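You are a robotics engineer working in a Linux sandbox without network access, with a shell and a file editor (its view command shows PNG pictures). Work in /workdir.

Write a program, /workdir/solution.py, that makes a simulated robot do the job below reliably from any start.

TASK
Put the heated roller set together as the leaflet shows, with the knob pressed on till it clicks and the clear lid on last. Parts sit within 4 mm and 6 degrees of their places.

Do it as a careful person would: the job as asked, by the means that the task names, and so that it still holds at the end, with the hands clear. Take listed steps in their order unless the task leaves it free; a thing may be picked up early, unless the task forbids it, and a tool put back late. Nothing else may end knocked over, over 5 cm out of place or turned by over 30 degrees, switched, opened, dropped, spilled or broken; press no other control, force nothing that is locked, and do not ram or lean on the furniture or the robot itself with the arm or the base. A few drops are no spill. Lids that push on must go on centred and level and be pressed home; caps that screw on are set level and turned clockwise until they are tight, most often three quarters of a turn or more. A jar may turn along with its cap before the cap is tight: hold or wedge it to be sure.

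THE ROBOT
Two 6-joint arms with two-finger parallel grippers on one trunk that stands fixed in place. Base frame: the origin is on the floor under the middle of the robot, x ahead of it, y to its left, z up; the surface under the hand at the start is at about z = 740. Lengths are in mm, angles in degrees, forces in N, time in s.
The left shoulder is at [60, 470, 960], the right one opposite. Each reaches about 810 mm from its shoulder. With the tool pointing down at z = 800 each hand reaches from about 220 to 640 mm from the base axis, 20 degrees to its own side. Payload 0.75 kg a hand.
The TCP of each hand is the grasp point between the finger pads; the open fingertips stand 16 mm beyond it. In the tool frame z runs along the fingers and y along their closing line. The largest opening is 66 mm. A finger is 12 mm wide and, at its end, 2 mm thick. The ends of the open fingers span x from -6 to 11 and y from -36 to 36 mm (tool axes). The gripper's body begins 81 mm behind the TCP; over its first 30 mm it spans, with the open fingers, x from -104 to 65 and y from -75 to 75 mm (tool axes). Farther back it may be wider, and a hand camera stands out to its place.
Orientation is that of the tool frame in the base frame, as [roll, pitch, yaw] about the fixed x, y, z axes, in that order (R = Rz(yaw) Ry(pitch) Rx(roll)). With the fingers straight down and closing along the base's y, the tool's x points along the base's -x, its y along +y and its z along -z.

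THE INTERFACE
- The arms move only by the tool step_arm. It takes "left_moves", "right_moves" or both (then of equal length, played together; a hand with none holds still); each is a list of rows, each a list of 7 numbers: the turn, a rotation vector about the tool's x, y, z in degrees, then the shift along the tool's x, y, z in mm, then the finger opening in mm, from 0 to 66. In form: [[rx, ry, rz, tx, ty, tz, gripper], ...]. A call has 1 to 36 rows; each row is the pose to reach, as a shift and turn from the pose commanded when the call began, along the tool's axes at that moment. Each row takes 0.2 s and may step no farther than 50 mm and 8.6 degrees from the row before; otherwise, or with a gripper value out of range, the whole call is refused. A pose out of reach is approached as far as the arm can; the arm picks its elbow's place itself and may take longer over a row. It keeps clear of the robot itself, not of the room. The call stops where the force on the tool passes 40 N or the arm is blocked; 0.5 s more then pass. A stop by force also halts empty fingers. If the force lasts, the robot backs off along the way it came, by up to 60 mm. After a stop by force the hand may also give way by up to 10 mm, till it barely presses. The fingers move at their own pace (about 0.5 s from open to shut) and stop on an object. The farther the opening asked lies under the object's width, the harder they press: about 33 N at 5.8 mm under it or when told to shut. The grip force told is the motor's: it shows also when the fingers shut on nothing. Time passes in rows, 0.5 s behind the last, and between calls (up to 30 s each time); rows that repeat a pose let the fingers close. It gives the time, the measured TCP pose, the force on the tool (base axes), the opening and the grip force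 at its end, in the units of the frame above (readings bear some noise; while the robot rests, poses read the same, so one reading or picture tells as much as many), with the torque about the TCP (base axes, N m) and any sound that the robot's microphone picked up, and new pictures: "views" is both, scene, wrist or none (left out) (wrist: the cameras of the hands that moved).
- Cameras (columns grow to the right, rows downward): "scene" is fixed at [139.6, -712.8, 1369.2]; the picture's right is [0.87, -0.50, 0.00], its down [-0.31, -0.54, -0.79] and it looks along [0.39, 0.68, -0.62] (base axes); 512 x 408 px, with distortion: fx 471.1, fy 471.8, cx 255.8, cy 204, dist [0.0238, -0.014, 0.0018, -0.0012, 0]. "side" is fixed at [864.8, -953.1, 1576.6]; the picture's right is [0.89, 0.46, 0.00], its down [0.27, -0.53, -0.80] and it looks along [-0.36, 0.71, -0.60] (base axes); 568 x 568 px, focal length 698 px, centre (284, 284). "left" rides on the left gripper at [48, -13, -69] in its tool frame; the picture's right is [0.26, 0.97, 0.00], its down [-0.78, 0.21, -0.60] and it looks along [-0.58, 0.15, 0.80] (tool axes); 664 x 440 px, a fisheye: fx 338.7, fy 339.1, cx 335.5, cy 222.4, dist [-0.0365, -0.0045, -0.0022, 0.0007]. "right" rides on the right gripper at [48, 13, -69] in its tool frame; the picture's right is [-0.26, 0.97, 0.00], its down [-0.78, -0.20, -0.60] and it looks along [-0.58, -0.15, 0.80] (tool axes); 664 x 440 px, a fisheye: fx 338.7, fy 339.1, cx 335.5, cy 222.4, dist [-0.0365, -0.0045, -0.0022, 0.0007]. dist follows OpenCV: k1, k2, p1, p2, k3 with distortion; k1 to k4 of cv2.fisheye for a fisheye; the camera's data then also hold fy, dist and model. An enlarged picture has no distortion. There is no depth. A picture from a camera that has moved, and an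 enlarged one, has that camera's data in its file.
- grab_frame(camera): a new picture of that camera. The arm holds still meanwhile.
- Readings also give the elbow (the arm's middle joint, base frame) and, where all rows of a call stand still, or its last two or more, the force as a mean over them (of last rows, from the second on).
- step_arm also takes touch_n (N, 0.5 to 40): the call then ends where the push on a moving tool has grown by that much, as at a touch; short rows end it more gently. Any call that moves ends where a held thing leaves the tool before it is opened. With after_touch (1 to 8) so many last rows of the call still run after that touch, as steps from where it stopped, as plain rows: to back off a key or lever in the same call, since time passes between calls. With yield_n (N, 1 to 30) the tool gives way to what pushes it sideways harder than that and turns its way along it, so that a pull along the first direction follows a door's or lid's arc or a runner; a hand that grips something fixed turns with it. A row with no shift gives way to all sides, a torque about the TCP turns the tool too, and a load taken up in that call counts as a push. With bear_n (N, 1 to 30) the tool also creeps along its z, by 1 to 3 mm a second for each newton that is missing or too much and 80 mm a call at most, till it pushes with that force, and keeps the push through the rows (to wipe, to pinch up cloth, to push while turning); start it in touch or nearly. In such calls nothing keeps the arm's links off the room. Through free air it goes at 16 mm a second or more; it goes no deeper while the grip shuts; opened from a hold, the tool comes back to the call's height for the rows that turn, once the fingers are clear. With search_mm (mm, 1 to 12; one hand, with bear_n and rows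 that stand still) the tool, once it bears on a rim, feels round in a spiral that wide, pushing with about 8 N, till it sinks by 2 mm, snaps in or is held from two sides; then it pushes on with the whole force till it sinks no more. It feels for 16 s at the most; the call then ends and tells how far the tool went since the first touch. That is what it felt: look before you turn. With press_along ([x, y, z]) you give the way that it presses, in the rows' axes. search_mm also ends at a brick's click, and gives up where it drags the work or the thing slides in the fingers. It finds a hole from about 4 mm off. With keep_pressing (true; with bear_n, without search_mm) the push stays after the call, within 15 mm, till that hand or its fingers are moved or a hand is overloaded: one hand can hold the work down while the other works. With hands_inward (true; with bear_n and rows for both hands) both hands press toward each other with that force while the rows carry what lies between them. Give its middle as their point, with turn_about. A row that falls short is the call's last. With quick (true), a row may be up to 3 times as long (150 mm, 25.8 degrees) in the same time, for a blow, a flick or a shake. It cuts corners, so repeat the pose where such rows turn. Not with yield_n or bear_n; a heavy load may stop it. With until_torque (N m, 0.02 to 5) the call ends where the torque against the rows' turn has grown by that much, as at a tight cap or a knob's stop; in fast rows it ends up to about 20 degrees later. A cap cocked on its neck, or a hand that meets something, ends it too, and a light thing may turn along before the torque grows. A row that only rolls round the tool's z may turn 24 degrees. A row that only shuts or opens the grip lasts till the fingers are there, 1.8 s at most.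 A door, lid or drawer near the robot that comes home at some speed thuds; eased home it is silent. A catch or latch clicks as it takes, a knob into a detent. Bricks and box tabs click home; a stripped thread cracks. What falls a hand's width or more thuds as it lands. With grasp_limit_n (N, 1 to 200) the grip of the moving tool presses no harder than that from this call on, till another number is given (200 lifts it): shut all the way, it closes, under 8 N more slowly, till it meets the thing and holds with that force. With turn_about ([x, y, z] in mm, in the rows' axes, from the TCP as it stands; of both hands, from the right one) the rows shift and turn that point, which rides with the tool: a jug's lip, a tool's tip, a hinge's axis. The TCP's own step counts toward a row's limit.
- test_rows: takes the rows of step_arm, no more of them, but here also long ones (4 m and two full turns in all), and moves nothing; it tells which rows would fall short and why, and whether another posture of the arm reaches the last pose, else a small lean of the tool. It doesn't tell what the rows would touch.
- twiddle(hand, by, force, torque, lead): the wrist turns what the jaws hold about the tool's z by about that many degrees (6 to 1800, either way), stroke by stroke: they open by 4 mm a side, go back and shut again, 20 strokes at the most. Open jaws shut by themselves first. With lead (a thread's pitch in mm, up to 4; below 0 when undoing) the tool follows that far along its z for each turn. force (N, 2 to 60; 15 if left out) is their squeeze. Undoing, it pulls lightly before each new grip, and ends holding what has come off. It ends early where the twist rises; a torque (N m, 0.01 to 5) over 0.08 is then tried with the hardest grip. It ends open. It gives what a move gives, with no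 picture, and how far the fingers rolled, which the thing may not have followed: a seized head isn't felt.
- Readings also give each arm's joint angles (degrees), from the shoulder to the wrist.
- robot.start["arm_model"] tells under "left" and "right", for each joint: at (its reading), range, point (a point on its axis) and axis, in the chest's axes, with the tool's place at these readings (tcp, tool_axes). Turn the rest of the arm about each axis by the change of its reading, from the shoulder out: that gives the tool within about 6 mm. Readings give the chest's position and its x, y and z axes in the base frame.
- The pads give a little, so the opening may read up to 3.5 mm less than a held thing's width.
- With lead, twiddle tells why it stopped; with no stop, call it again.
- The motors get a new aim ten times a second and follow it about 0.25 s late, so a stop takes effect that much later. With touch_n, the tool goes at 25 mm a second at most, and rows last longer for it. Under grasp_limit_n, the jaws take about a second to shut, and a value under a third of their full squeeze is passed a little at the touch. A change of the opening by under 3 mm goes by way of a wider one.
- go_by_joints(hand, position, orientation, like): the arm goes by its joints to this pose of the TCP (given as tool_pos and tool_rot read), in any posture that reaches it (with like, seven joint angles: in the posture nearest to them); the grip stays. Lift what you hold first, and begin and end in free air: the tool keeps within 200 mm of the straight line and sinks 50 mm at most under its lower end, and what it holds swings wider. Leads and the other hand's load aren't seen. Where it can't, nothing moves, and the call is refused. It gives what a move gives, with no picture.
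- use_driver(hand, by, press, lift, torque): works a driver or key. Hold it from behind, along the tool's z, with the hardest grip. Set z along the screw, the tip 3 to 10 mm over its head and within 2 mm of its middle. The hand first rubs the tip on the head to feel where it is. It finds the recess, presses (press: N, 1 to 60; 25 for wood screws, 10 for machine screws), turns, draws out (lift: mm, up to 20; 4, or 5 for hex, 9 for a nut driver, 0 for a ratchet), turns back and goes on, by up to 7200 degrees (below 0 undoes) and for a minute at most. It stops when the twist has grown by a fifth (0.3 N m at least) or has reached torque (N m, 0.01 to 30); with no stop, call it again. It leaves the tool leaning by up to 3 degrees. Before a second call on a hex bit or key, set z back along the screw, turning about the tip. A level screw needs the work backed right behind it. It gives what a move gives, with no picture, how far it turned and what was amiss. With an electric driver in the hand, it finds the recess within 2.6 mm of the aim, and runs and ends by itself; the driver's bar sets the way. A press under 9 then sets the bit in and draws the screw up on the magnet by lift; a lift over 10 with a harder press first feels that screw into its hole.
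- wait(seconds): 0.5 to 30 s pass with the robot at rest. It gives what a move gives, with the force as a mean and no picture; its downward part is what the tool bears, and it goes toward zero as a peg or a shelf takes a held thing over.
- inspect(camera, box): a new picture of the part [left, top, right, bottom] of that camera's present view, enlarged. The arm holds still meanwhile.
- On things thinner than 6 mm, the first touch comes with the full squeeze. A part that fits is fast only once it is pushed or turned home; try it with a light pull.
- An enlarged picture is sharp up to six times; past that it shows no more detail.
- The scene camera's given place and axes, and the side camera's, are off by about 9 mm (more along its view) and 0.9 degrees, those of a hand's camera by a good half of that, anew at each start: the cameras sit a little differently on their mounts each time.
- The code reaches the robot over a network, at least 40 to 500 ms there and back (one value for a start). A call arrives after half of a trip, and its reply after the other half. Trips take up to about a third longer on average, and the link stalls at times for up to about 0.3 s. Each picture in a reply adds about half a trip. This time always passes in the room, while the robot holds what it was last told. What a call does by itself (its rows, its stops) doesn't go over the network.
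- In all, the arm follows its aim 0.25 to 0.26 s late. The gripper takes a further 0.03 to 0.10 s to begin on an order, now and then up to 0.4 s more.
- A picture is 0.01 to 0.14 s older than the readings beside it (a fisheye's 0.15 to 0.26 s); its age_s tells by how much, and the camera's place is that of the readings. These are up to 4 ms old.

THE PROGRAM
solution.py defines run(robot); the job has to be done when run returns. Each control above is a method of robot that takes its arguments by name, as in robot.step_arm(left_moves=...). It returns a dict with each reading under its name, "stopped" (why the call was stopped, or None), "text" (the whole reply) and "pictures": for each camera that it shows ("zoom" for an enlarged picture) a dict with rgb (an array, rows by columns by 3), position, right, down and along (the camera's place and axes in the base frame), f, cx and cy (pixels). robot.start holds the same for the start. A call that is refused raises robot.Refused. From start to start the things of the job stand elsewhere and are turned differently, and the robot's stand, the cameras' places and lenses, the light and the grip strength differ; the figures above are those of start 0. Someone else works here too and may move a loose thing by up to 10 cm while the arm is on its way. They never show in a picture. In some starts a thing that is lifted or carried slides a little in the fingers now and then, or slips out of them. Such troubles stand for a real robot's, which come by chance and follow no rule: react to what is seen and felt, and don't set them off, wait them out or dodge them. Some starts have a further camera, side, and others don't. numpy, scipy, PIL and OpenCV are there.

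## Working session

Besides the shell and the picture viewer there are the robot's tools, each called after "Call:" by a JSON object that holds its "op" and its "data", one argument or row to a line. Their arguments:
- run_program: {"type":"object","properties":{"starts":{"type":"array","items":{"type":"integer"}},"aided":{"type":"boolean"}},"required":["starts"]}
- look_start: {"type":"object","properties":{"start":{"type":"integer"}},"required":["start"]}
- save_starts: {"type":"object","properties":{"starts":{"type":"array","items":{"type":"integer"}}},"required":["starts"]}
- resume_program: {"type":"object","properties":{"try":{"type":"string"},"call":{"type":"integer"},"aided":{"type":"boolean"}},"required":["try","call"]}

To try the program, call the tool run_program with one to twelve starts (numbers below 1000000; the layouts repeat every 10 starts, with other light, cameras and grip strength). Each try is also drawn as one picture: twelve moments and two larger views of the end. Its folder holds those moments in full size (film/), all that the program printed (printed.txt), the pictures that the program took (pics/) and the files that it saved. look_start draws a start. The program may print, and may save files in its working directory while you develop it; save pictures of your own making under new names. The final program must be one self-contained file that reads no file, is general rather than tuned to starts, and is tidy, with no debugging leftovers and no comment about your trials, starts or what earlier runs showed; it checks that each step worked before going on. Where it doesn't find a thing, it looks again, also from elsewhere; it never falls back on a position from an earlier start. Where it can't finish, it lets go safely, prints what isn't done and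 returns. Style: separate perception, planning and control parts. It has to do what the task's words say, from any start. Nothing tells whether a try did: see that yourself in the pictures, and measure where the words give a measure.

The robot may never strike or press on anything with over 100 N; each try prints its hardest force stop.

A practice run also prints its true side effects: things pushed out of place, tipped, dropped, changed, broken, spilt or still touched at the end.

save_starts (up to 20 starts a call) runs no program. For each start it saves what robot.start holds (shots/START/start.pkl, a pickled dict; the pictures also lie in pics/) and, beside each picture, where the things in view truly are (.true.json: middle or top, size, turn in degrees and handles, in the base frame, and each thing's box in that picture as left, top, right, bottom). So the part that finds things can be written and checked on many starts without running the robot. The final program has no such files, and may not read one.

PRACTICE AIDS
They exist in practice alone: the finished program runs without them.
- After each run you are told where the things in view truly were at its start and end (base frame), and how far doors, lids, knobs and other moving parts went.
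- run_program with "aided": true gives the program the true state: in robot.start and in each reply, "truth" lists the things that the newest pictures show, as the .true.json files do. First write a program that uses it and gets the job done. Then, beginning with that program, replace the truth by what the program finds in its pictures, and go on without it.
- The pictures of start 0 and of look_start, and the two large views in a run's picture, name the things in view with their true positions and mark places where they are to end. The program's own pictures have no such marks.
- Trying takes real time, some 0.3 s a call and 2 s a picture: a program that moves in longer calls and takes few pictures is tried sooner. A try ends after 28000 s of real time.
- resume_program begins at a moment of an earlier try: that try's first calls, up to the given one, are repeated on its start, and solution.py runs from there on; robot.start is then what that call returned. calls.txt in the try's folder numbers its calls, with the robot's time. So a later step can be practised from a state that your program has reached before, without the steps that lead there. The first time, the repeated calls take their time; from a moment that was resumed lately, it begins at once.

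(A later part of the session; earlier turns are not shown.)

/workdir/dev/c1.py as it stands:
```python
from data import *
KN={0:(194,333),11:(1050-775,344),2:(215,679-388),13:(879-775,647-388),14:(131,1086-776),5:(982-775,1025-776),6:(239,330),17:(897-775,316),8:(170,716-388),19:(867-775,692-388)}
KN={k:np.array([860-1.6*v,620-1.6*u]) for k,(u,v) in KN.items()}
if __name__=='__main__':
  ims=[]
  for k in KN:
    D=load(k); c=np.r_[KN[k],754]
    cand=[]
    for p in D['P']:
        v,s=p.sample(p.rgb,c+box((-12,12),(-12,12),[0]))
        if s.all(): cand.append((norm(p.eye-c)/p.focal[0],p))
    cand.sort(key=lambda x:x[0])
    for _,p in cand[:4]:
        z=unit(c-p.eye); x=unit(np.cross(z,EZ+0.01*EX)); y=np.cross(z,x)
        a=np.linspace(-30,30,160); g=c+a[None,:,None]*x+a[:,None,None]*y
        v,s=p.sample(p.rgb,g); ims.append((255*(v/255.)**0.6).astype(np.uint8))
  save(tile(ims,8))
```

```bash
cd /workdir && cat src/40_vision.py src/50_scene.py
```

```text
# ======================================================================================
# Perception: pictures, and fitting known shapes to them
# ======================================================================================

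class Picture:
    """A hand camera's picture, placed in the base frame through its arm's model."""

    LENS_RADIUS = 340

    def __init__(self, data, model, joints, opening):
        self.rgb, self.model, self.joints, self.opening = np.asarray(data["rgb"]), model, joints, opening
        self.focal = np.array([data["f"], data.get("fy", data["f"])], float)
        self.centre = np.array([data["cx"], data["cy"]], float)
        self.fisheye = np.r_[1, data["dist"]] if data.get("model") == "fisheye" else None
        if self.fisheye is None:
            self.rgb = cv2.resize(self.rgb, None, fx=0.5, fy=0.5, interpolation=cv2.INTER_AREA)
            self.focal, self.centre = self.focal / 2, (self.centre - 0.5) / 2
        self.place()

    def place(self):
        self.pose = self.model.camera(self.joints)
        self.eye, self.tool = self.pose[:3, 3], self.model.tool(self.joints)

    def project(self, points):
        local = (points - self.eye) @ self.pose[:3, :3]
        if self.fisheye is None:
            return local[..., :2] / np.maximum(local[..., 2:], 1e-3) * self.focal + self.centre
        across = np.maximum(np.hypot(local[..., 0], local[..., 1]), 1e-9)
        theta = np.arctan2(across, local[..., 2])
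        bent = theta * np.polyval(self.fisheye[::-1], np.minimum(theta, 1.3) ** 2)
        return local[..., :2] * (bent / across)[..., None] * self.focal + self.centre

    def rays(self, pixels):
        u = (pixels - self.centre) / self.focal
        if self.fisheye is not None:
            theta = bent = np.maximum(norm(u), 1e-9)
            for _ in range(6):
                theta = bent / np.polyval(self.fisheye[::-1], theta ** 2)
            u = u * (np.tan(theta) / bent)[..., None]
        return unit(np.concatenate([u, np.ones_like(u[..., :1])], -1)) @ self.pose[:3, :3].T

    def sample(self, image, points):
        """The image's values where the points appear."""
        pixels = self.project(points).reshape(-1, 2)
        count, width = len(pixels), 256
        grid = np.resize(np.clip(pixels, -9, 9999), (count // width + 1, width, 2)).astype(np.float32)
        values = cv2.remap(image, grid, None, cv2.INTER_LINEAR).reshape((-1,) + image.shape[2:])
        return values[:count].reshape(points.shape[:-1] + image.shape[2:])

    def shows(self, points):
        """Whether each point lies within the picture and isn't behind a finger."""
        pixels = self.project(points)
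        inside = (pixels > 1).all(1) & (pixels < np.array(self.rgb.shape[1::-1]) - 2).all(1)
        if self.fisheye is not None:
            inside &= norm(pixels - self.centre) < self.LENS_RADIUS
        for finger in finger_poses(self.opening):
            back = inv(self.tool @ finger)
            inside[inside] = ~FINGER.hides(apply(back, self.eye), apply(back, points[inside]), 1.0)
        return inside

    def clear(self):
        """1 where the picture shows the room, 0 where the fingers or the lens's rim are."""
        rows, columns = self.rgb.shape[:2]
        pixels = np.stack(np.meshgrid(np.arange(1.5, columns, 4), np.arange(1.5, rows, 4)), -1)
        shown = self.shows(self.eye + 200 * self.rays(pixels.reshape(-1, 2))).reshape(pixels.shape[:2])
        return cv2.resize(shown.astype(np.float32), (columns, rows), interpolation=cv2.INTER_NEAREST)

    def evened(self):
        """The colours over the brightness round about, so that edges in light and shade compare."""
        rgb = cv2.GaussianBlur(self.rgb.astype(np.float32), (0, 0), 0.6)
        return rgb / (cv2.GaussianBlur(rgb.mean(-1), (0, 0), 6) + 20)[..., None]


TINTS = {"purple": (0.2, -1, 0.8), "teal": (-1, 0.8, 0.2), "pink": (1, -0.8, -0.2), "amber": (0.6, 0.2, -0.8)}
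CONTRAST = np.array([[0.17, 0.17, 0.17], [1.0, -1.0, 0.0], [0.0, -0.8, 0.8]])


def edge_response(profile, colour, outline):
    """How well each place along profiles across an edge looks like that edge."""
    if colour == "bright line":
        bright = profile.mean(-1)
        return bright[:, 3:-3] - (bright[:, :-6] + bright[:, 6:]) / 2 - np.abs(bright[:, :-6] - bright[:, 6:]) / 4
    change = (profile[:, 1:-5] + profile[:, 2:-4] - profile[:, 4:-2] - profile[:, 5:-1]) / 2
    contrast = norm(change @ CONTRAST.T)
    return np.where(outline[:, None], change @ TINTS[colour], contrast / 2) if colour in TINTS else contrast


def find_edges(picture, feature, T, reach):
    """Looks across each of a feature's edges, up to the reach, for the edge in the picture.

    Gives the points, the directions looked along, how far along them the edges lie, how clear they are,
    how finely they are seen, and which are on the outline.
    """
    points, along, out, outline = feature.edges_from(apply(inv(T), picture.eye))
    points, along, out = apply(T, points), along @ T[:3, :3].T, out @ T[:3, :3].T
    seen = picture.shows(np.r_[points - reach / 2 * out, points + reach / 2 * out]).reshape(2, -1).all(0)
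    points, along, out, outline = points[seen], along[seen], out[seen], outline[seen]
    pixel = norm(points - picture.eye) / picture.focal[0]
    step = np.maximum(0.7 * pixel, reach / 10)
    half = int(np.ceil(reach / step.min(initial=reach))) + 1
    shifts = step[:, None] * np.arange(-half - 3, half + 4)
    lines = points[:, None] + shifts[..., None] * out[:, None]
    beside = 1.2 * step[:, None, None] * along[:, None]
    profile = picture.sample(picture.evened, np.stack([lines - beside, lines, lines + beside])).mean(0)
    response, shifts = edge_response(profile, feature.colour, outline), shifts[:, 3:-3]
    before, peak, after = response[:, :-2], response[:, 1:-1], response[:, 2:]
    found = shifts[:, 1:-1] + step[:, None] * (before - after) / np.minimum(2 * (before - 2 * peak + after), -1e-9)
    peak = peak * (peak >= np.maximum(before, after)) * (np.abs(found) < reach)
    best = np.arange(len(points)), (np.sqrt(np.maximum(peak, 0)) / (1 + (found / reach) ** 2)).argmax(1)
    strength = ramp(peak[best], 0.02, 0.07)
    return points, out, np.where(strength > 0, found[best], 0), strength, np.maximum(0.6 * pixel, 0.25), outline


def fit_pose(features, T, pictures, reaches, spread=(30, 30, 30, 30, 30, 30), prior=None):
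    """Moves the pose until the features' edges lie on the pictures'; also gives the share of outline that does.

    The spread, in the outer axes, is how far the pose may well lie from the prior.
    """
    prior = T if prior is None else prior
    stiffness = np.diag(1 / np.array(spread, float) ** 2) if np.ndim(spread) == 1 else np.linalg.inv(spread)
    share = 0.0
    for reach in reaches:
        found = [find_edges(picture, feature, T, reach) for picture in pictures for feature in features]
        points, out, miss, strength, blur, outline = map(np.concatenate, zip(*found))
        if outline.sum() < 10:
            return T, 0.0
        J, trust = np.c_[out, np.radians(np.cross(points - T[:3, 3], out))], np.where(outline, 0.25, 0.08) * strength
        x, pull = np.zeros(6), offset(T, prior)
        for slack in reach / np.array([1, 2, 4, 6, 6]):
            weight = trust / (blur ** 2 + slack ** 2) / (1 + (miss - J @ x) ** 2 / (blur ** 2 + slack ** 2) / 2) ** 2
            x = np.linalg.solve((J.T * weight) @ J + stiffness, J.T @ (weight * miss) + stiffness @ pull)
        T, share = nudged(T, x), float(np.mean((strength * (np.abs(miss - J @ x) < 2.5 * blur))[outline]))
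    return T, share


def level_grid(frame, xs, ys, z=0.0):
    """Points of a level grid in a frame; rows run along x."""
    X, Y = np.meshgrid(xs, ys, indexing="ij")
    return apply(frame, np.stack([X, Y, np.full_like(X, z)], -1))


def find_heater(picture, guess, shift, turn):
    """The heater's pose as this picture alone has it, from its rings; None if they aren't seen."""
    cell, half = 2.0, np.array([135.0, 135.0])
    xs, ys = (np.arange(-h - shift, h + shift, cell) for h in half)
    grid = level_grid(guess, xs, ys)
    tints = picture.sample(picture.evened, grid) @ np.transpose([TINTS[rings.colour] for rings in RINGS])
    view = (np.clip(tints, -0.1, 0.5) * picture.sample(picture.clear, grid)[..., None]).astype(np.float32)
    plane = level_grid(np.eye(4), *(np.arange(-h, h, cell) for h in half))
    best = (-np.inf,)
    for yaw, scale in itertools.product(np.arange(-turn, turn + 1, 3), (0.91, 0.955, 1, 1.045, 1.09)):
        local, layers = plane @ rot(EZ, yaw) / scale, []
        for kind, posts in POSTS.items():
            off = np.min([norm(local[..., :2] - post) for post in posts], 0) - RING_RADIUS[kind]
            ring, round_it = np.abs(off) < 3, (off > 4) & (off < 9)
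            layers.append(ring / ring.sum() - round_it / round_it.sum())
        score = cv2.matchTemplate(view, np.stack(layers, -1).astype(np.float32), cv2.TM_CCORR)
        best = max(best, (score.max(), yaw, scale, np.unravel_index(score.argmax(), score.shape)))
    _, yaw, scale, at = best
    T = guess @ pose((*(np.array(at) * cell - shift), 0), rot(EZ, yaw))
    T = shifted(T, (T[:3, 3] - picture.eye) * (1 / scale - 1))
    T, share = fit_pose(RINGS, T, [picture], (4, 4, 3, 2, 1.5, 1.5))
    return T if share > 0.4 else None


def sighting_error(model, joints, heater, seen):
    """How far the heater, as the camera has seen it, lies from its pose; in units of the noise."""
    return offset(heater, model.camera(joints) @ seen) / np.array([0.4, 0.4, 0.4, 0.1, 0.1, 0.07])


def calibrate(sightings, models, heater):
    """Fits the arms' errors and the heater's place to sightings (side, joints, heater in camera)."""
    def unpack(x):
        return pose(x[:3], rot(EZ, x[3])), dict(zip(models, x[4:].reshape(len(models), -1)))

    def residuals(x):
        T, errors = unpack(x)
        rows = [errors[side] / ArmModel.SPREAD for side in models] + [[(x[2] + TABLE_LEVEL - 740) / 3]]
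        for side in models:
            mine = [s[1:] for s in sightings if s[0] == side]
            if mine:
                joints, seen = map(np.array, zip(*mine))
                rows.append(sighting_error(ArmModel(side, errors[side]), joints, T, seen).ravel())
        return np.concatenate(rows)

    start = np.concatenate([heater[:3, 3], [heading(heater[:3, 0])]] + [m.errors for m in models.values()])
    heater, errors = unpack(least_squares(residuals, start, loss="soft_l1", f_scale=2.0).x)
    for side, model in models.items():
        model.correct(errors[side])
    return heater


# ======================================================================================
# Perception: finding the parts on the bench
# ======================================================================================

def shade(rgb):
    """A colour as the logarithms of red over green, of blue over green and of its brightness."""
    return np.log(np.asarray(rgb, np.float32) + 4) @ np.float32([[1, 0, 1 / 3], [-1, -1, 1 / 3], [0, 1, 1 / 3]])


# Shades as against the mat's.
MAT_SHADE, BORDER_SHADE, TABLE_SHADE = np.float32([(0, 0, 0), (0.27, -0.45, 0.3), (0.06, -0.15, 0.4)])
SHADES = dict(purple=(0.36, 0.37, 0), teal=(-0.6, -0.18, -0.1), pink=(0.6, 0.06, 0), amber=(0.4, -0.85, -0.1),
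              grey=(0.11, -0.13, 0.4), slate=(0.14, -0.03, -0.27), paper=(0.07, -0.22, 0.85))
SHADE_SCALE = np.float32([1, 1, 0.1])


def blurred(image, sigma):
    return cv2.GaussianBlur(np.asarray(image, np.float32), (0, 0), sigma)


def contrast(distance, inner, outer):
    """A template that gives the mean within the inner distance less the mean from there to the outer one."""
    inside, round_it = distance <= inner, (distance > inner) & (distance < outer)
    return inside / inside.sum() - round_it / round_it.sum()


class Overview:
    """The bench as seen from above, put together from pictures; its rows run along the heater's x."""

    CELL = 2.5
    IN_THE_WAY = Shape([HEATER_BODY.pieces[0], box((-66, 74), (-108, 108), (0, 62))], step=50)

    def __init__(self, pictures, heater):
        self.pictures, self.heater = pictures, heater
        self.cells = level_grid(np.eye(4), np.arange(-310, 260, self.CELL), np.arange(-630, 570, self.CELL))
        bare = np.where(within(MAT, self.cells)[..., None], BORDER_SHADE, TABLE_SHADE)
        self.bare = blurred(np.where(within(MAT, self.cells, MAT_BORDER)[..., None], MAT_SHADE, bare), 1)
        likeness = self._merge(ground_level(self.cells) + 4, self._likeness)
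        self.likeness = dict(zip(SHADES, np.moveaxis(likeness, -1, 0)))

    def _merge(self, level, measure):
        """A measure's mean over the pictures at a level; near and steep views count most."""
        local = self.cells + EZ * np.asarray(level)[..., None]
        points, total, weights = apply(self.heater, local), 0.0, 0.01
        for picture in self.pictures:
            sight = picture.eye - points
            reach = norm(sight)
            weight = picture.sample(picture.clear, points) * (sight[..., 2] / reach) ** 2 * np.minimum(300 / reach, 1) ** 2
            near = (weight > 0) & (norm(local) < 400)
            weight[near] *= ~self.IN_THE_WAY.hides(apply(inv(self.heater), picture.eye), local[near], 3.0)
            value, weight = measure(picture, points, weight)
            total, weights = total + value * np.float32(weight)[..., None], weights + weight
        return total / weights[..., None]

    def _likeness(self, picture, points, weight):
        """For each shade, how far a cell has gone toward it from the bare bench's, in this picture's light."""
        odd, weight = blurred(picture.sample(shade(picture.rgb), points), 0.7) - self.bare, weight * within(TABLE, self.cells, 2)
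        sure = (weight > 0.1 * weight.max()) & (self.cells[..., 0] < MAT[0, 1])
        if sure.sum() < 500:
            return np.zeros(len(SHADES)), 0 * weight
        odd -= np.median(odd[sure], 0)
        plain = (sure & (norm(odd / (0.09, 0.09, 0.5)) < 1))[::4, ::4, None]
        odd -= cv2.resize(blurred(odd[::4, ::4] * plain, 5) / (blurred(plain, 5)[..., None] + 0.02), odd.shape[1::-1])
        odd *= SHADE_SCALE
        full = (np.float32(list(SHADES.values())) - self.bare[..., None, :]) * SHADE_SCALE
        size, toward = np.einsum("...k,...k", full, full), np.einsum("...sk,...k->...s", full, odd)
        share = np.clip(toward / (size + 0.001), 0, 1.5)
        astray = (odd ** 2).sum(-1)[..., None] - 2 * share * toward + share ** 2 * size
        return np.minimum(share, 1) / (1 + (astray / (0.002 + 0.05 * size)) ** 2), weight

    def _matches(self, view, template, size, yaws, count, apart):
        """The best places for a template, as poses in the heater's frame."""
        steps = self.CELL * np.arange(-(size // self.CELL), size // self.CELL + 1)
        plane = level_grid(np.eye(4), steps, steps)
        scores = np.array([cv2.filter2D(np.float32(view), -1, np.float32(template(plane @ rot(EZ, yaw))), borderType=cv2.BORDER_CONSTANT)
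                           for yaw in yaws])
        best, matches = scores.max(0), []
        for _ in range(count):
            at = np.unravel_index(best.argmax(), best.shape)
            matches.append((best[at], pose(self.cells[at], rot(EZ, yaws[scores[:, at[0], at[1]].argmax()]))))
            best[norm(self.cells - self.cells[at]) < apart] = -np.inf
        return matches

    def spots(self, kind, count):
        """Places on the ground where parts of a kind may be, with how much they look like it; best first."""
        def beyond(points):
            return (np.abs(points[..., :2]) - (kind.width / 2, kind.length / 2)).max(-1)

        def bright_lines(picture, points, weight):
            bright = picture.evened.mean(-1)
            return picture.sample(ramp(bright - cv2.medianBlur(bright, 5), 0, 0.04), points)[..., None], weight

        if kind is LID:
            view = 4 * blurred(self._merge(MAT_LEVEL + 78, bright_lines), 1)
            matches = self._matches(view, lambda p: contrast(np.abs(beyond(p) + 1), 4, 12), 165, range(0, 180, 3), count, 12)
        elif kind is RACK:
            matches = self._matches(self.likeness["grey"], lambda p: contrast(beyond(p), 0, 10), 65, range(0, 180, 10), count, 40)
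        else:
            matches = self._matches(self.likeness[kind.colour], lambda p: contrast(norm(p), kind.width / 2, 45), 50, [0], count, 30)
        return [(score, self.heater @ shifted(T, EZ * ground_level(T[:3, 3]))) for score, T in matches]

    def leaflet(self):
        """The pose of the leaflet's foot in the heater's frame."""
        def foot(points):
            beyond = np.maximum(np.abs(points[..., 0] - 15) - 15, np.abs(points[..., 1]) - LEAFLET_WIDTH / 2)
            return contrast(np.where(points[..., 0] < 30, beyond, np.inf), 0, 25)

        view = self.likeness["paper"] * (self.cells[..., 0] > MAT[0, 1])
        return shifted(self._matches(view, foot, 260, range(-16, 17, 2), 1, 0)[0][1], EZ * TABLE_LEVEL)


def best_views(pictures, point, radius, count):
    """The pictures that show a place best, from different sides."""
    around = point + box((-radius, radius), (-radius, radius), (0, 20))
    sights = np.array([picture.eye - point for picture in pictures])
    worth = np.array([picture.shows(around).mean() ** 2 * picture.focal[0] for picture in pictures]) * sights[:, 2] / norm(sights) ** 2
    chosen = []
    while len(chosen) < count and worth.max() > 0.15:
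        chosen.append(worth.argmax())
        worth = worth * ramp(angle(sights, sights[chosen[-1]]), 0.1, 20)
    return [pictures[k] for k in chosen]


LOOSE = (10, 10, 4, 10, 10, 20)


def best_fit(kind, starts, pictures, spread):
    """The pose, of those reached from these starts, that fits best; and the share of its outline that does."""
    fits = sorted((fit_pose(kind.features, T, pictures, (10, 6, 4), spread) for T in starts), key=lambda fit: -fit[1])
    return max((fit_pose(kind.features, T, pictures, (5, 3, 2, 1.5), spread) for T, _ in fits[:3]), key=lambda fit: fit[1])


def find_pose(kind, spot, pictures):
    """How a part lies at a spot on the ground, of all the ways it can; and the share of its outline that fits."""
    turns = [spot[:3, :3]] if kind is LID else [spot[:3, :3] @ rot(EZ, yaw) for yaw in (0, -12, 12)] if kind is RACK else kind.rests
    T, share = best_fit(kind, [kind.standing_on(spot[:3, 3], R) for R in turns], pictures, LOOSE)
    if share < 0.85:
        T, share = best_fit(kind, [T] + [shifted(T, 14 * way) for way in disc(1, 0, sides=6)], pictures, LOOSE)
    return T, share


class Part:
    """A part as last seen; its place is the one in the heater that it has been put into, if any."""

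    def __init__(self, kind, T, share):
        self.kind, self.share, self.place = kind, share, None
        self.move_to(T)

    def move_to(self, T):
        """Takes a pose; a round part's turn about its own axis is chosen so that its x lies level."""
        axis = T[:3, 2]
        if self.kind.round:
            across = np.cross(EZ, axis) if abs(axis[2]) < 0.99 else np.cross(EY, axis)
            T = pose(T[:3, 3], np.stack([unit(across), np.cross(axis, unit(across)), axis], 1))
        self.pose, self.middle = T, T[:3, 3]

    def overlaps(self, other):
        mine = apply(inv(other.pose) @ self.pose, self.kind.shape.edge)
        return (other.kind.shape.distance(mine) < -4).any() or norm(self.middle - other.middle) < 15

    def __str__(self):
        return "%s at %s" % (self.kind.name, self.middle.round().astype(int))


def find_parts(overview, wanted, known):
    """The loose parts in an overview, beside the known ones; at most so many of each kind as are wanted."""
    parts = list(known)
    for kind, count in wanted.items():
        candidates = []
        for score, spot in overview.spots(kind, count + 4) if count else []:
            pictures = best_views(overview.pictures, spot[:3, 3], 0.6 * kind.radius, 5)
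            if score > 0.15 and pictures and sum(part.share > 0.8 for _, part in candidates) < count:
                part = Part(kind, *find_pose(kind, spot, pictures))
                if not any(part.overlaps(other) for other in parts + [p for _, p in candidates if p.share > part.share]):
                    candidates = [c for c in candidates if not c[1].overlaps(part)] + [(part.share + 0.3 * score, part)]
        parts += [part for worth, part in sorted(candidates, key=lambda candidate: -candidate[0])[:count] if worth > 0.7]
    return parts


def refit(kind, T, pictures, spread):
    """Fits a pose that is nearly known, and searches round it if that doesn't do."""
    fit = fit_pose(kind.features, T, pictures, (6, 4, 3, 2, 1.5, 1.5), spread, prior=T)
    if fit[1] < 0.7:
        starts = [shifted(T, 8 * way) for way in np.r_[np.eye(3), -np.eye(3)]]
        fit = max(fit, best_fit(kind, starts, pictures, spread), key=lambda found: found[1])
    return fit


def pose_in_hand(kind, expected, picture):
    """A held part's pose in the tool frame, and the share of its outline that fits; it can slide and turn on the pads."""
    R = np.kron(np.eye(2), picture.tool[:3, :3])
    spread = R @ np.diag(np.square([6, 1.0, 6, 2, 10, 2])) @ R.T
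    T, share = refit(kind, picture.tool @ expected, [picture], spread)
    return inv(picture.tool) @ T, share


class Bench:
    """What is known of the bench: where the heater, the leaflet and the parts are."""

    def __init__(self, heater):
        self.heater, self.leaflet, self.parts = heater, None, []

    def pieces(self, without=None):
        """All that stands on the bench, as convex pieces; until it has been looked over, all that may."""
        local = [box(*TABLE, [TABLE_LEVEL]), box(*MAT, [MAT_LEVEL]), BASKET, WALL] + HEATER_PIECES
        foot, half = self.leaflet, LEAFLET_WIDTH / 2 + 3
        if foot is None:
            local.append(box(*TABLE, [MAT_LEVEL + LID.height]))
            foot, half = pose((115, 0, TABLE_LEVEL)), 350
        local += [apply(foot, box((x - 3, 2 * LEAFLET_DEPTH), (-half, half), [LEAFLET_SLOPE * (x + 8)])) for x in np.arange(0, LEAFLET_DEPTH, 8)]
        return ([apply(self.heater, piece) for piece in local] + PLATFORM.pieces
                + [apply(part.pose, piece) for part in self.parts if part is not without for piece in part.kind.shape.pieces])

    def on_ground(self, point):
        local = apply(inv(self.heater), point)
        return apply(self.heater, [*local[:2], ground_level(local)])
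```

```bash
cd /workdir && cat src/60_planning.py src/70_control.py; cat dev/x4.py; cat build.py
```

```text
# ======================================================================================
# Planning
# ======================================================================================

class Relief:
    """The height of whatever stands at each place, to keep the hands above it."""

    CORNER, SIZE = np.array([-150.0, -800.0]), (1100, 1600)

    def __init__(self, pieces):
        self.pieces, self.maps = sorted(pieces, key=lambda piece: piece[:, 2].max()), {}

    def _map(self, margin):
        if margin not in self.maps:
            heights = self.maps[margin] = np.zeros(self.SIZE, np.float32)
            for piece in self.pieces:
                outline = cv2.convexHull(np.round(piece[:, 1::-1] - self.CORNER[::-1]).astype(np.int32))
                cv2.fillConvexPoly(heights, outline, piece[:, 2].max())
                cv2.polylines(heights, [outline], True, piece[:, 2].max(), max(1, 2 * margin))
        return self.maps[margin]

    def height(self, points, margin=0):
        cells = np.clip(np.round(points[..., :2] - self.CORNER).astype(int), 0, np.array(self.SIZE) - 1)
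        return self._map(margin)[cells[..., 0], cells[..., 1]]

    def gap(self, poses, points, margin):
        """For each pose, how far the points are above all things, these grown sideways by the margin."""
        placed = points @ poses[..., :3, :3].swapaxes(-1, -2) + poses[..., None, :3, 3]
        return (placed[..., 2] - self.height(placed, margin)).min(-1)


def eased(t):
    return 0.5 - 0.5 * np.cos(np.pi * np.clip(t, 0, 1))


def plan_swing(model, start, goal, points, relief):
    """A path of joint positions, arched as high as is needed to keep the points clear."""
    def arch(t, lift):
        delay = 0.15 if lift else 0.0
        rise = lift * eased(np.minimum(t, 1 - t) / 0.3)
        path = start + np.outer(eased((t - delay) / (1 - 2 * delay)), goal - start) + np.outer(rise, [0, -1, 0, 0, 0.8, 0])
        return np.clip(path, np.minimum(JOINT_LOW, np.minimum(start, goal)), np.maximum(JOINT_HIGH, np.maximum(start, goal)))

    t, options = np.linspace(0, 1, 61), []
    ends = relief.gap(model.tool(np.array([start, goal])), points, 14)
    wanted = np.minimum(16, np.minimum(ends[0] - 2 + 150 * t ** 2, ends[1] - 2 + 150 * (1 - t) ** 2))
    for lift in (0, 3, 6, 10, 15, 21, 28):
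        tools = model.tool(arch(t, lift))
        options.append((min(0, (relief.gap(tools, points, 14) - wanted).min()), -lift, offset(tools[:-1], tools[1:])))
        if options[-1][0] == 0:
            break
    _, lift, steps = max(options, key=lambda option: option[:2])
    rows = len(steps) * max(norm(steps[:, :3]).max() / 42, norm(steps[:, 3:]).max() / 7.8)
    return arch(np.linspace(0, 1, max(3, int(rows) + 1) + 1)[1:], -lift)


def plan_path(model, start, goal, points, relief):
    """A path of joint positions that rises clear of all things, swings over them and comes down at the goal."""
    def rise(q):
        T = model.tool(q)
        height = np.clip(8 - relief.gap(T, points, 14), 0, 130)
        steps = eased(np.linspace(0, 1, int(np.ceil(height / 20)) + 1))
        return np.clip(model.joints(shifted(T, np.outer(height * steps, EZ))), np.minimum(JOINT_LOW, q), np.maximum(JOINT_HIGH, q))

    up, down = rise(start), rise(goal)[::-1]
    return np.r_[up[1:], plan_swing(model, up[-1], down[0], points, relief), down[1:]]


def strain(q):
    """What a posture costs: more as the elbow straightens or the wrist lines up, and without bound out of range."""
    cost = 6 * ramp(q[..., 2], 58, 20) ** 3 + 1.5 * ramp(q[..., 4], 32, 14) ** 2 + 0.5 * ramp(joint_room(q), 8, 0)
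    return np.where(joint_room(q) > 0, cost, np.inf)


STAND_OFF, PICK_ROOM, RELEASE_ROOM, EXTRA_MOVE = 55.0, 11.0, 7.0, 3.0


def hold_cost(model, kind, tools, relief, picking):
    """What it costs to pick up a part, or to put it in its place, with the tool at each of these poses."""
    flat, cost = tools.reshape(-1, 4, 4), np.full(tools.size // 16, np.inf)
    near = norm(flat[:, :3, 3] - HAND * flat[:, :3, 2] - shoulder(model.side)) < 630
    live = np.flatnonzero(near & (flat[:, 2, 2] < -0.2))
    back = [0, 0.3, 1] if picking else [0]
    stages = [flat[live] @ pose(-STAND_OFF * share * EZ) for share in back]
    q = model.joints(np.array([stages[0], stages[-1], shifted(flat[live], EZ * (40 if picking else kind.entry + 12))]))
    cost[live] = (0.6 if picking else 1.0) * strain(q[0]) + 0.25 * strain(q[1:]).sum(0)
    cost[live[np.abs(q - q[0]).max((0, 2)) > 50]] = np.inf
    points = hand_points(model.side, kind.grip_width + (PICK_ROOM if picking else RELEASE_ROOM))
    live = live[np.isfinite(cost[live])]
    for margin, height, price in ((7, 2.5, 0.6), (4, 2.0, 1.5), (2, 1.0, 3.0), (1, 0.5, np.inf)):
        gap = np.min([relief.gap(flat[live] @ pose(-STAND_OFF * share * EZ), points, margin) for share in back], 0)
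        live = live[gap < height]
        cost[live] += price
    return cost.reshape(tools.shape[:-2])


class Station:
    """A pose of a part, with the best way for each arm to hold it there in each grip."""

    def __init__(self, models, kind, T, relief, picking, extra=0.0):
        self.pose, self.extra = T, extra
        tools = (T @ kind.twins) @ kind.grips[:, None]
        costs = np.array([hold_cost(model, kind, tools, relief, picking) for model in models])
        self.cost, self.tool = costs.min(2) + kind.grip_cost / 2 + extra, tools[np.arange(len(tools)), costs.argmin(2)]


def free_spots(bench, kind, relief, count):
    """Places on the mat, spread over it, where a part can be set down."""
    cells = level_grid(np.eye(4), np.arange(*MAT[0], 10), np.arange(*MAT[1], 10), MAT_LEVEL).reshape(-1, 3)
    spots = apply(bench.heater, cells[within(MAT, cells, min(kind.radius, 60))])
    spots = spots[relief.height(spots, int(np.hypot(kind.width, kind.length) / 2) + 12) < spots[:, 2] + 2]
    chosen, worth = [], -norm(spots - apply(bench.heater, (-180, -60, MAT_LEVEL)))
    while len(chosen) < count and np.isfinite(worth).any():
        chosen.append(spots[worth.argmax()])
        worth[norm(spots - chosen[-1]) < 45] = -np.inf
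    return chosen


def plan_moves(models, bench, part, goals):
    """The cheapest way to get a part to one of the goals, by way of the mat where that is better.

    Gives its cost and its first move, as (arm's number, tool's pose at the pick, station at the end).
    """
    kind, relief = part.kind, Relief(bench.pieces(without=part))
    start = Station(models, kind, part.pose, relief, True)
    if not np.isfinite(start.cost).any():
        return np.inf, None

    def onward(station, ends):
        return min(((station.cost + end.cost).min() + rest, k) for k, (end, rest) in enumerate(ends))

    ends = [(goal, 0.0) for goal in goals]
    for good_enough, turns, count in ((EXTRA_MOVE + 1.5, [R for R in kind.rests if R[2, 2] > 0.9], 14), (4 * EXTRA_MOVE, kind.rests, 4)):
        if onward(start, ends)[0] > good_enough:
            stops = [Station(models, kind, kind.standing_on(spot, R), relief, True)
                     for spot in free_spots(bench, kind, relief, count) for R in turns]
            ends += [(stop, onward(stop, ends)[0] + EXTRA_MOVE) for stop in stops]
    cost, k = onward(start, ends)
    best = np.unravel_index((start.cost + ends[k][0].cost).argmin(), start.cost.shape)
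    return cost, (best[0], start.tool[best], ends[k][0])


LOOK_TURNS = np.array([hand_turn(bearing, lean, roll) for lean in (0, 12, 24, 36, 48)
                       for bearing in (range(0, 360, 30) if lean else [0]) for roll in range(0, 360, 30)])
LINE_OF_SIGHT = unit(np.array([0, -0.2, 1.0]))


def viewpoints(model, target, distances):
    """Joint angles at which the camera has the target in the clear part of its picture."""
    aim = np.array([apply(model.mount, d * LINE_OF_SIGHT) for d in distances])
    tools = pose(target - np.einsum("nij,dj->dni", LOOK_TURNS, aim), LOOK_TURNS).reshape(-1, 4, 4)
    q = model.joints(tools)
    return q[(joint_room(q) > 2) & (q[:, 2] > 28)]


def close_views(model, now, part, relief, count):
    """Joint angles from which to see a part well, near the present ones and from different sides."""
    q = viewpoints(model, part.middle, np.array([170, 210, 260]) + part.kind.radius / 2)
    q = q[relief.gap(model.tool(q), hand_points(model.side, FULL_OPENING), 14) > 12]
    sights = model.camera(q)[:, :3, 3] - part.middle
    line = part.middle + np.linspace(0.15, 1, 30)[:, None, None] * sights
    hidden = (relief.height(line, 6) > line[..., 2]).any(0)
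    cost, chosen = np.abs(angle(sights, EZ) - 30) / 10 + norm(sights) / 60 + 5 * hidden, []
    for _ in range(count if len(q) else 0):
        best = (cost + np.abs(q - now).max(1) / 30).argmin()
        now, cost = q[best], cost + 6 * ramp(angle(sights, sights[best]), 45, 15)
        chosen.append(now)
    return chosen


def survey_views(model, heater):
    """Joint angles from which an arm sees its half of the bench."""
    side = SIDE_SIGN[model.side]
    q = np.array([model.joints(pose((x, side * y, heater[2, 3] + 217), hand_turn(0)))
                  for x, y in ((320, 130), (450, 130), (530, 240), (560, 380), (450, 390), (320, 390))])
    return q[joint_room(q) > 0]


def calibration_views(model, heater, count):
    """Views of the deck that together tell most about the arm's errors."""
    q = viewpoints(model, heater[:3, 3], (230, 280, 340))
    cameras, tools = model.camera(q), model.tool(q)
    q = q[(angle(cameras[:, :3, 3] - heater[:3, 3], EZ) < 48) & (tools[:, 2, 3] > heater[2, 3] + 125)
          & (apply(inv(heater), tools[:, :3, 3])[:, 0] < 40) & (np.abs(tools[:, 1, 3]) < 400)]
    seen = inv(model.camera(q)) @ heater
    changed = [ArmModel(model.side, model.errors + 0.01 * e) for e in np.diag(ArmModel.SPREAD)]
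    J = np.stack([sighting_error(m, q, heater, seen) / 0.01 for m in changed], -1)
    gains, known, chosen = J.swapaxes(1, 2) @ J, np.eye(len(changed)), []
    for _ in range(count):
        chosen.append(np.trace(np.linalg.inv(known + gains), axis1=1, axis2=2).argmin())
        known = known + gains[chosen[-1]]
    return sorted(q[chosen], key=lambda joints: abs(joints[5] + 170))


# ======================================================================================
# Control
# ======================================================================================

class Stopped(Exception):
    """A move ended early, on force or because the load left the hand."""


class Lag:
    """Learns how far each joint comes to rest from its aim, through friction and sag."""

    FRICTION = np.array([0.3, 0.8, 0.5, 0.12, 0.15, 0.3])
    SPREAD = np.outer([0.25, 0.7, 0.45, 0.2, 0.25, 0.25], [0.8, 0.4, 1.4, 0.3])
    LEVER = np.array([12.0, 10.0, 6.0, 3.0, 3.0, 3.0])
    AIM_NOISE = np.array([0.7, 0.7, 0.7, 0.15, 0.15, 0.15])

    def __init__(self, side):
        self.side = side
        self.weights = np.outer(-self.FRICTION, [0, 1, 0, 0])
        self.doubt = np.array([np.diag(s ** 2) for s in self.SPREAD])

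    def _terms(self, q, way):
        load = jacobian(self.side, q)[2] / self.LEVER
        return np.c_[np.ones(6), way, load, way * np.abs(load)]

    def expect(self, q, way):
        """The lag at q after moving each joint up (1) or down (-1); 0 gives the middle of its play."""
        return (self._terms(q, way) * self.weights).sum(1)

    def learn(self, q, way, lag):
        noise = 0.08 ** 2 + np.linalg.inv(jacobian(self.side, q)) ** 2 @ self.AIM_NOISE ** 2
        for j, terms in enumerate(self._terms(q, way)):
            if way[j]:
                self.doubt[j] += np.diag((0.05 * self.SPREAD[j]) ** 2)
                gain = self.doubt[j] @ terms / (terms @ self.doubt[j] @ terms + noise[j])
                self.weights[j] += gain * (lag[j] - terms @ self.weights[j])
                self.doubt[j] -= np.outer(gain, terms @ self.doubt[j])


class Arm:
    """Moves one arm to true poses, making up for its joints' lag, and takes its pictures."""

    ROW_SHIFT, ROW_TURN, ROWS_A_CALL = 45.0, 8.0, 36
    NOTICEABLE = np.array([0.03, 0.06, 0.1, 0.1, 0.1, 0.25])

    def __init__(self, robot, side):
        self.robot, self.side, self.model, self.lag = robot, side, ArmModel(side), Lag(side)
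        self.opening = FULL_OPENING
        self._read(robot.start)
        self.aim, self.aim_known = self.joints, False

    def _read(self, reply):
        """Takes in a reply; the finely read tool position sharpens the rounded joint angles."""
        self.reply = reply
        q = np.delete(np.array(reply[self.side + "_joint angles"], float), 2)
        J = jacobian(self.side, q)[:3]
        miss = reply[self.side + "_tool_pos"] - forward(self.side, q)[:3, 3]
        self.joints = q + J.T @ np.linalg.solve(J @ J.T + 4.0 * np.eye(3), miss)
        self.width = float(reply[self.side + "_gripper_width"])
        self.force = np.array(reply[self.side + "_force"], float)

    @property
    def tool(self):
        return self.model.tool(self.joints)

    def regain(self, q):
        """Goes to q by an absolute command, which makes the commanded pose known again."""
        T = forward(self.side, q)
        angles = Rotation.from_matrix(T[:3, :3]).as_euler("xyz", degrees=True)
        self._read(self.robot.go_by_joints(hand=self.side, position=T[:3, 3].tolist(), orientation=angles.tolist(),
                                           like=np.insert(q, 2, 0).tolist()))
        self.aim, self.aim_known = q, True

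    def _send(self, aims, openings, **options):
        """Plays motor aims as rows, split where a step or a call would be too long."""
        rows, last = [], self.aim
        for aim, opening in zip(aims, openings):
            step = offset(forward(self.side, last), forward(self.side, aim))
            parts = int(max(norm(step[:3]) / self.ROW_SHIFT, norm(step[3:]) / self.ROW_TURN)) + 1
            rows += [(q, opening) for q in np.linspace(last, aim, parts + 1)[1:]]
            last = aim
        for k in range(0, len(rows), self.ROWS_A_CALL):
            chunk, origin = rows[k:k + self.ROWS_A_CALL], inv(forward(self.side, self.aim))
            steps = origin @ forward(self.side, np.array([q for q, _ in chunk]))
            moves = np.c_[rotvec(steps), steps[:, :3, 3], [opening for _, opening in chunk]]
            self._read(self.robot.step_arm(**{self.side + "_moves": moves.tolist()}, **options))
            self.aim, self.opening = chunk[-1]
            if self.reply["stopped"]:
                self.aim, self.aim_known = self.joints, False
                raise Stopped(self.reply["stopped"])

    def follow(self, path, opening=None, free=True, **options):
        """Runs through joint positions, one a row, leading each moving joint by its lag."""
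        start = last = self.joints
        aims, way = [], np.zeros(6)
        for q in path:
            moving = np.abs(q - last) > self.NOTICEABLE
            way, last = np.where(moving, np.sign(q - last), way), np.where(moving, q, last)
            aims.append(q - self.lag.expect(q, way))
        self._send(aims, [self.opening if opening is None else opening] * len(aims), **options)
        if free and self.aim_known:
            self.lag.learn(self.joints, way * (np.abs(path[-1] - start) > self.NOTICEABLE), self.joints - self.aim)

    def glide(self, T, step=15.0, opening=None, **options):
        """Goes to T in a straight line, about a step a row."""
        way = offset(self.tool, T)
        rows = max(2, int(max(norm(way[:3]) / step, norm(way[3:]) / 4)) + 1)
        share = eased(np.arange(1, rows + 1) / rows)
        self.follow(self.model.joints(nudged(self.tool, share[:, None] * way)), opening, **options)

    def settle(self, T, leeway, frame=np.eye(4), tries=8):
        """Corrects until a frame on the tool is within the leeway (across, in height, in turn) of T."""
        scale = 1 / np.array(leeway, float)[[0, 0, 1, 2, 2, 2]]
        for left in range(tries, -1, -1):
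            miss = offset(self.tool @ frame, T) * scale
            worst = max(norm(miss[:2]), abs(miss[2]), norm(miss[3:]))
            if worst < 1 or not left:
                return worst < 1
            J = jacobian(self.side, self.joints, frame) * scale[:, None]
            change = np.linalg.solve(J.T @ J + 0.3 * np.eye(6), J.T @ miss)
            moved = np.abs(change) > self.NOTICEABLE
            J[:, ~moved] = 0
            change = np.linalg.solve(J.T @ J + 0.1 * np.eye(6), J.T @ miss)
            self.follow([self.joints + change] * 2)

    def look(self):
        """A picture from the hand's camera, once the arm has come to rest."""
        self._send([self.aim], [self.opening], views="wrist")
        return Picture(self.reply["pictures"][self.side], self.model, self.joints, self.width)

    def zoom(self, point, radius):
        """An enlarged picture of what lies within the radius of a point."""
        self._send([self.aim], [self.opening])
        frame = Picture(self.robot.start["pictures"][self.side], self.model, self.joints, self.width)
        size = np.array(frame.rgb.shape[1::-1])
        half = int(np.clip(radius * frame.focal[0] / norm(point - frame.eye), 40, size[1] / 2))
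        corner = np.clip(frame.project(point) - half, 0, size - 2 * half).astype(int)
        reply = self.robot.inspect(camera=self.side, box=[int(v) for v in (*corner, *(corner + 2 * half))])
        return Picture(reply["pictures"]["zoom"], self.model, self.joints, self.width)


def run(robot):
    import pickle
    np.set_printoptions(suppress=True,precision=2,linewidth=200)
    A={s:Arm(robot,s) for s in SIDE_SIGN}; M={s:A[s].model for s in A}; log=[]
    rel=Relief([box((260,950),(-800,800),[860]),box((760,950),(-800,800),[1100])]+PLATFORM.pieces)
    def go(a,q):
        path=plan_swing(a.model,a.joints,q,hand_points(a.side,66),rel); a.came=path; a.follow(path)
    def park(a): go(a,inverse(a.side,pose((280,420*SIDE_SIGN[a.side],1050),hand_turn(0))))
    for a in A.values(): a.regain(a.joints)
    for a in A.values(): park(a)
    H=pose((560,60,793)); S=[]; rng=np.random.default_rng(0)
    def sight(a,turn,shift=50,tag='cal'):
        nonlocal H
        p=a.look()
        if tag=='cal': T=find_heater(p,H,shift,turn)
        else:
            T,sh=fit_pose(RINGS,H,[p],(5,4,3,2,1.5,1.5))
            if sh<0.5: T=None
        if T is None: print('none'); return
        log.append(dict(tag=tag,side=a.side,q=p.joints,seen=inv(p.pose)@T,came=a.came,aim=a.aim,age=a.reply['pictures'][a.side].get('age_s')))
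        if tag=='cal': S.append((a.side,p.joints,inv(p.pose)@T)); H=calibrate(S,M,H)
    for s,a in A.items():
        if s=='left': go(a,inverse(s,pose((400,100,1040),hand_turn(0)))); sight(a,30,120)
        C=calibration_views(a.model,H,7)
        for q in C: go(a,q); sight(a,6)
        robot.wait(seconds=3); sight(a,6,tag='wait')
        q=viewpoints(a.model,H[:3,3],(200,240,290)); cam,tools=a.model.camera(q),a.model.tool(q)
        q=q[(angle(cam[:,:3,3]-H[:3,3],EZ)<55)&(tools[:,2,3]>H[2,3]+115)&(apply(inv(H),tools[:,:3,3])[:,0]<40)&(np.abs(tools[:,1,3])<400)]
        for x in q[rng.choice(len(q),26,replace=False)]: go(a,x); sight(a,6,tag='rand')
        for x in (C[2],C[5]):
            for sg in (1,-1,1,-1):
                d=sg*np.array([2,1.5,2,4,4,6.]); go(a,x+d); a.came=np.linspace(x+d,x,6)[1:]; a.follow(a.came); sight(a,6,tag='rep%+d'%sg)
        park(a)
    pickle.dump(dict(log=log,H=H,errors={s:M[s].errors for s in M}),open('data.pkl','wb'))
import glob,sys
parts=sorted(glob.glob('/workdir/src/[0-9]*.py'))
s=''.join(open(p).read() for p in parts).rstrip()+'\n'
open('/workdir/dev/sol.py','w').write(s)
if len(sys.argv)>1:
    if sys.argv[1]=='final': open('/workdir/solution.py','w').write(s)
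    else: open('/workdir/solution.py','w').write(s+'\n\n'+open(sys.argv[1]).read())
```

```bash
cd /workdir && cat dev/data.py dev/s2.py dev/pl1.py dev/x3.py; ls runs
```

```text
import pickle,glob,sys,os,time
sys.path.insert(0,'/workdir/dev')
from sol import *
np.set_printoptions(suppress=True,precision=2,linewidth=200)
DIRS={int(d.split('start')[-1]):d for d in glob.glob('/workdir/runs/01[23]_start*')}
def load(k,new=True):
    D=pickle.load(open(DIRS[k]+'/data.pkl','rb'))
    if os.path.exists(DIRS[k]+'/cal.pkl') and new: D.update(pickle.load(open(DIRS[k]+'/cal.pkl','rb')))
    D['M']={s:ArmModel(s,np.r_[e,np.zeros(18-len(e))]) for s,e in D['errors'].items()}
    P=[]
    for p in D['pics']:
        d=dict(rgb=p['rgb'],f=p['focal'][0],fy=p['focal'][1],cx=p['centre'][0],cy=p['centre'][1])
        if p['fisheye'] is not None: d.update(model='fisheye',dist=p['fisheye'][1:])
        x=Picture(d,D['M'][p['side']],p['joints'],p['opening']); x.tag=p['tag']; x.extra=p['extra']; P.append(x)
    D['P']=P
    th=[]
    for t in D['things']:
        if not any(u['name']==t['name'] and norm(np.array(u['centre'])-t['centre'])<8 for u in th): th.append(t)
    D['things']=th
    return D
def tile(ims,cols,size=None):
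    if size: ims=[cv2.resize(i,size,interpolation=cv2.INTER_AREA) for i in ims]
    h=max(i.shape[0] for i in ims); w=max(i.shape[1] for i in ims)
    out=np.zeros((h*((len(ims)+cols-1)//cols),w*cols,3),np.uint8)
    for n,i in enumerate(ims):
        if i.ndim==2: i=np.repeat(i[...,None],3,-1)
        out[n//cols*h:n//cols*h+i.shape[0],n%cols*w:n%cols*w+i.shape[1]]=i
    return out
def save(im,name='m'):
    cv2.imwrite(f'/workdir/dev/{name}.png',np.ascontiguousarray(im[...,::-1]))
def kind_of(name):
    return dict(large=LARGE,medium=MEDIUM,small=SMALL,claw=CLIP,clip=RACK,clear=LID,knob=KNOB)[name.split()[0]]
def overlay(p,feats,T,scale=1,gamma=0.7,im=None,reach=None):
    if im is None: im=cv2.resize((255*(p.rgb/255.)**gamma).astype(np.uint8),None,fx=scale,fy=scale,interpolation=cv2.INTER_CUBIC)
    for f in feats:
        pts,al,out,ol=f.edges_from(apply(inv(T),p.eye)); pts=apply(T,pts); ok=p.shows(pts)
        for u,o in zip((p.project(pts[ok])+0.5)*scale-0.5,ol[ok]):
            cv2.circle(im,(int(u[0]*16),int(u[1]*16)),14,(0,255,0) if o else (255,60,60),-1,cv2.LINE_AA,4)
    return im
def crop(im,p,c,r,scale,size):
    u=(p.project(c)+0.5)*scale-0.5; h=r*p.focal[0]/norm(c-p.eye)*scale
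    k=size/(2*h); return cv2.warpAffine(im,np.float32([[k,0,size/2-k*u[0]],[0,k,size/2-k*u[1]]]),(size,size),flags=cv2.INTER_LINEAR)
def ground_at(H,c):
    l=apply(inv(H),c); return H[2,3]+(MAT_LEVEL if -230<l[0]<98 and abs(l[1])<388 else TABLE_LEVEL)
from data import *
from c1 import KN
import sol
ks=sorted(DIRS,key=lambda k:k%10)[int(sys.argv[1])::2]; R={}
for k in ks:
    D=load(k); H=D['H']; t0=time.time(); O=Overview([p for p in D['P'] if p.tag!='close'],H); t1=time.time()
    th=[(kind_of(t['name']),np.array(t['centre']),t['tilt']) for t in D['things']]+[(KNOB,np.r_[KN[k],755],-1)]
    sol.REJ.clear(); parts=find_parts(O,{LARGE:4,MEDIUM:3,SMALL:3,CLIP:4,RACK:1,LID:1,KNOB:1})
    near=lambda p:min([t for t in th if t[0] is p.kind],key=lambda t:norm(t[1]-p.pose[:3,3]))
    off=np.median([p.pose[:3,3]-near(p)[1] for p in parts],0); line=[]
    for p in parts:
        t=near(p); e=norm(p.pose[:3,3]-off-t[1]); tl=angle(p.pose[:3,2],EZ); tl=min(tl,180-tl)
        line.append('%s %.2f/%.2f'%(p.kind.name[:2],*p.dbg)+(' !e%.0f'%e if e>4.5 else '')+(' !t%.0f(%d)'%(tl,t[2]) if abs(tl-t[2])>5 else ''))
    L=O.leaflet(); print(k,len(parts),', '.join(line),'\n   rej',', '.join('%s %.2f/%.2f'%(p.kind.name[:2],*p.dbg) for p in sol.REJ if p.dbg[0]>.25),L[:2,3],heading(L[:3,0]).round(),'%.1f %.1f'%(t1-t0,time.time()-t1),flush=True)
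    pickle.dump(dict(parts=[(p.kind.name,p.pose) for p in parts],leaflet=L),open(DIRS[k]+'/parts.pkl','wb'))
from data import *
KINDS={x.name:x for x in (LARGE,MEDIUM,SMALL,CLIP,RACK,KNOB,LID)}
def bench_of(k):
    D=pickle.load(open(DIRS[k]+'/cal.pkl','rb')); X=pickle.load(open(DIRS[k]+'/parts.pkl','rb'))
    B=Bench(D['H']); B.leaflet=X['leaflet']; B.parts=[Part(KINDS[n],T,1) for n,T in X['parts']]
    return B,[ArmModel(s,e) for s,e in D['errors'].items()]
def describe(M,K,T,tool,end,arm):
    g=inv(T)@tool; q=M[arm].joints(tool)
    return '%s lean%.0f q3=%.0f'%(M[arm].side[0],angle(tool[:3,2],-EZ),q[2])
if __name__=='__main__':
  print(len(hand_points('left',30)))
  for k in [int(a) for a in sys.argv[1:]]:
    B,M=bench_of(k); t0=time.time()
    places=[(K,B.heater@T) for K,T in PLACES]
    for K in (LARGE,MEDIUM,SMALL,RACK,CLIP,KNOB,LID):
        mine=sorted([T for kk,T in places if kk is K],key=lambda T:-min(norm(T[:3,3]-shoulder(s)) for s in SIDE_SIGN)); line=[]
        for T in mine:
            rel=Relief(B.pieces()); goal=Station(M,K,T,rel,False)
            opts=[(plan_moves(M,B,p,[goal]),p) for p in B.parts if p.kind is K and p.place is None]
            (c,mv),p=min(opts,key=lambda o:o[0][0]); txt='%.1f(%.1f)'%(c,goal.cost.min())
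            for _ in range(4):
                if not np.isfinite(c): break
                arm,tool,end=mv; i=np.unravel_index((Station(M,K,p.pose,Relief(B.pieces(p)),True).cost+end.cost).argmin(),end.cost.shape)
                txt+=' %s%.0f/%.0f>%.0f/%.0f%s'%(M[arm].side[0],angle(tool[:3,2],-EZ),M[arm].joints(tool)[2],angle(end.tool[i][:3,2],-EZ),M[arm].joints(end.tool[i])[2],'^' if end.tool[i][2,0]>0.05 else '')
                if end is goal: break
                p.move_to(end.pose); c,mv=plan_moves(M,B,p,[goal])
            p.move_to(T); p.place=1; line.append(txt)
        print(k,K.name[:6],' | '.join(line),flush=True)
    print('time %.0f'%(time.time()-t0))
def run(robot):
    import pickle
    np.set_printoptions(suppress=True,precision=2,linewidth=200)
    A={s:Arm(robot,s) for s in SIDE_SIGN}; M={s:A[s].model for s in A}; out=[]
    rel=Relief([box((260,950),(-800,800),[860]),box((760,950),(-800,800),[1100])]+PLATFORM.pieces)
    truth=robot.start['truth'] if 'truth' in robot.start else None
    def go(a,q): a.follow(plan_swing(a.model,a.joints,q,hand_points(a.side,66),rel))
    def park(a): go(a,inverse(a.side,pose((280,420*SIDE_SIGN[a.side],1050),hand_turn(0))))
    def keep(tag,a,p,extra=None):
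        out.append(dict(tag=tag,side=a.side,rgb=p.rgb,focal=p.focal,centre=p.centre,fisheye=p.fisheye,joints=p.joints,opening=p.opening,extra=extra)); return p
    import json,re,os
    k=int(os.getcwd().split('start')[-1])%10
    things={}
    for f in ('side','scene'):
        for kk in (k,k+10):
            for t in json.load(open(f'/workdir/shots/{kk}/pics/000_{f}.true.json'))['things']: things[tuple(t['centre'])]=t
    for a in A.values(): a.regain(a.joints)
    for a in A.values(): park(a)
    H=pose((560,60,793)); S=[]
    def sight(a,turn,shift=50):
        nonlocal H
        p=keep('cal',a,a.look()); T=find_heater(p,H,shift,turn)
        if T is None: print('none'); return
        S.append((a.side,p.joints,inv(p.pose)@T)); H=calibrate(S,M,H)
    for s,a in A.items():
        sg=SIDE_SIGN[s]
        if s=='left': go(a,inverse(s,pose((400,100,1040),hand_turn(0)))); sight(a,30,120)
        for q in calibration_views(a.model,H,7): go(a,q); sight(a,6)
        for x,y in ((320,130),(450,130),(560,220),(600,380),(470,390),(320,390)):
            q=a.model.joints(pose((x,y*sg,1010),hand_turn(-10*sg if x>500 else 0,6 if x>500 else 0)))
            if joint_room(q)<0: print('skip',x,y,q); continue
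            go(a,q); keep('survey',a,a.look())
        n=0
        for t in things.values():
            c=np.array(t['centre'],float)
            if (c[1]>0)!=(s=='left'): continue
            if 'roller' in t['name'] and t['tilt']<5:
                n+=1
                if n>1: continue
            lid='lid' in t['name']; c=c+[0,0,40*lid]
            Q=viewpoints(a.model,c,(280,) if lid else (200,)); C=a.model.camera(Q)[:,:3,3]-c
            ok=(rel.gap(a.model.tool(Q),hand_points(s,66)[::5],14)>-15)&(np.abs(a.model.tool(Q)[:,1,3])<450)&(angle(C,EZ)<40); Q=Q[ok];C=C[ok]
            if not len(Q): print('noview',t); continue
            i=(np.abs(Q-a.joints).max(1)/30+abs(angle(C,EZ)-20)/10).argmin()
            j=(np.abs(Q-Q[i]).max(1)/30+abs(angle(C,C[i])-45)/6).argmin()
            for q in Q[[i,j]]: go(a,q); keep('close',a,a.look() if lid else a.zoom(c,70 if 'rack' in t['name'] else 50),t)
        park(a)
    E=np.array([offset(H,M[s].camera(q)@T) for s,q,T in S])
    print(H[:3,3],round(heading(H[:3,0]),2),len(S),E.std(0)); print(M['left'].errors); print(M['right'].errors)
    pickle.dump(dict(pics=out,H=H,errors={s:M[s].errors for s in M},S=S,things=list(things.values()),lag={s:A[s].lag.weights for s in A}),open('data.pkl','wb'))
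002_start2
003_start0
004_start0
005_start0
006_start0
007_start0
008_start3
009_start3
010_start3
011_start3
012_start14
012_start5
013_start0
013_start11
013_start13
013_start17
013_start19
013_start2
013_start6
013_start8
014_start19
014_start8
```

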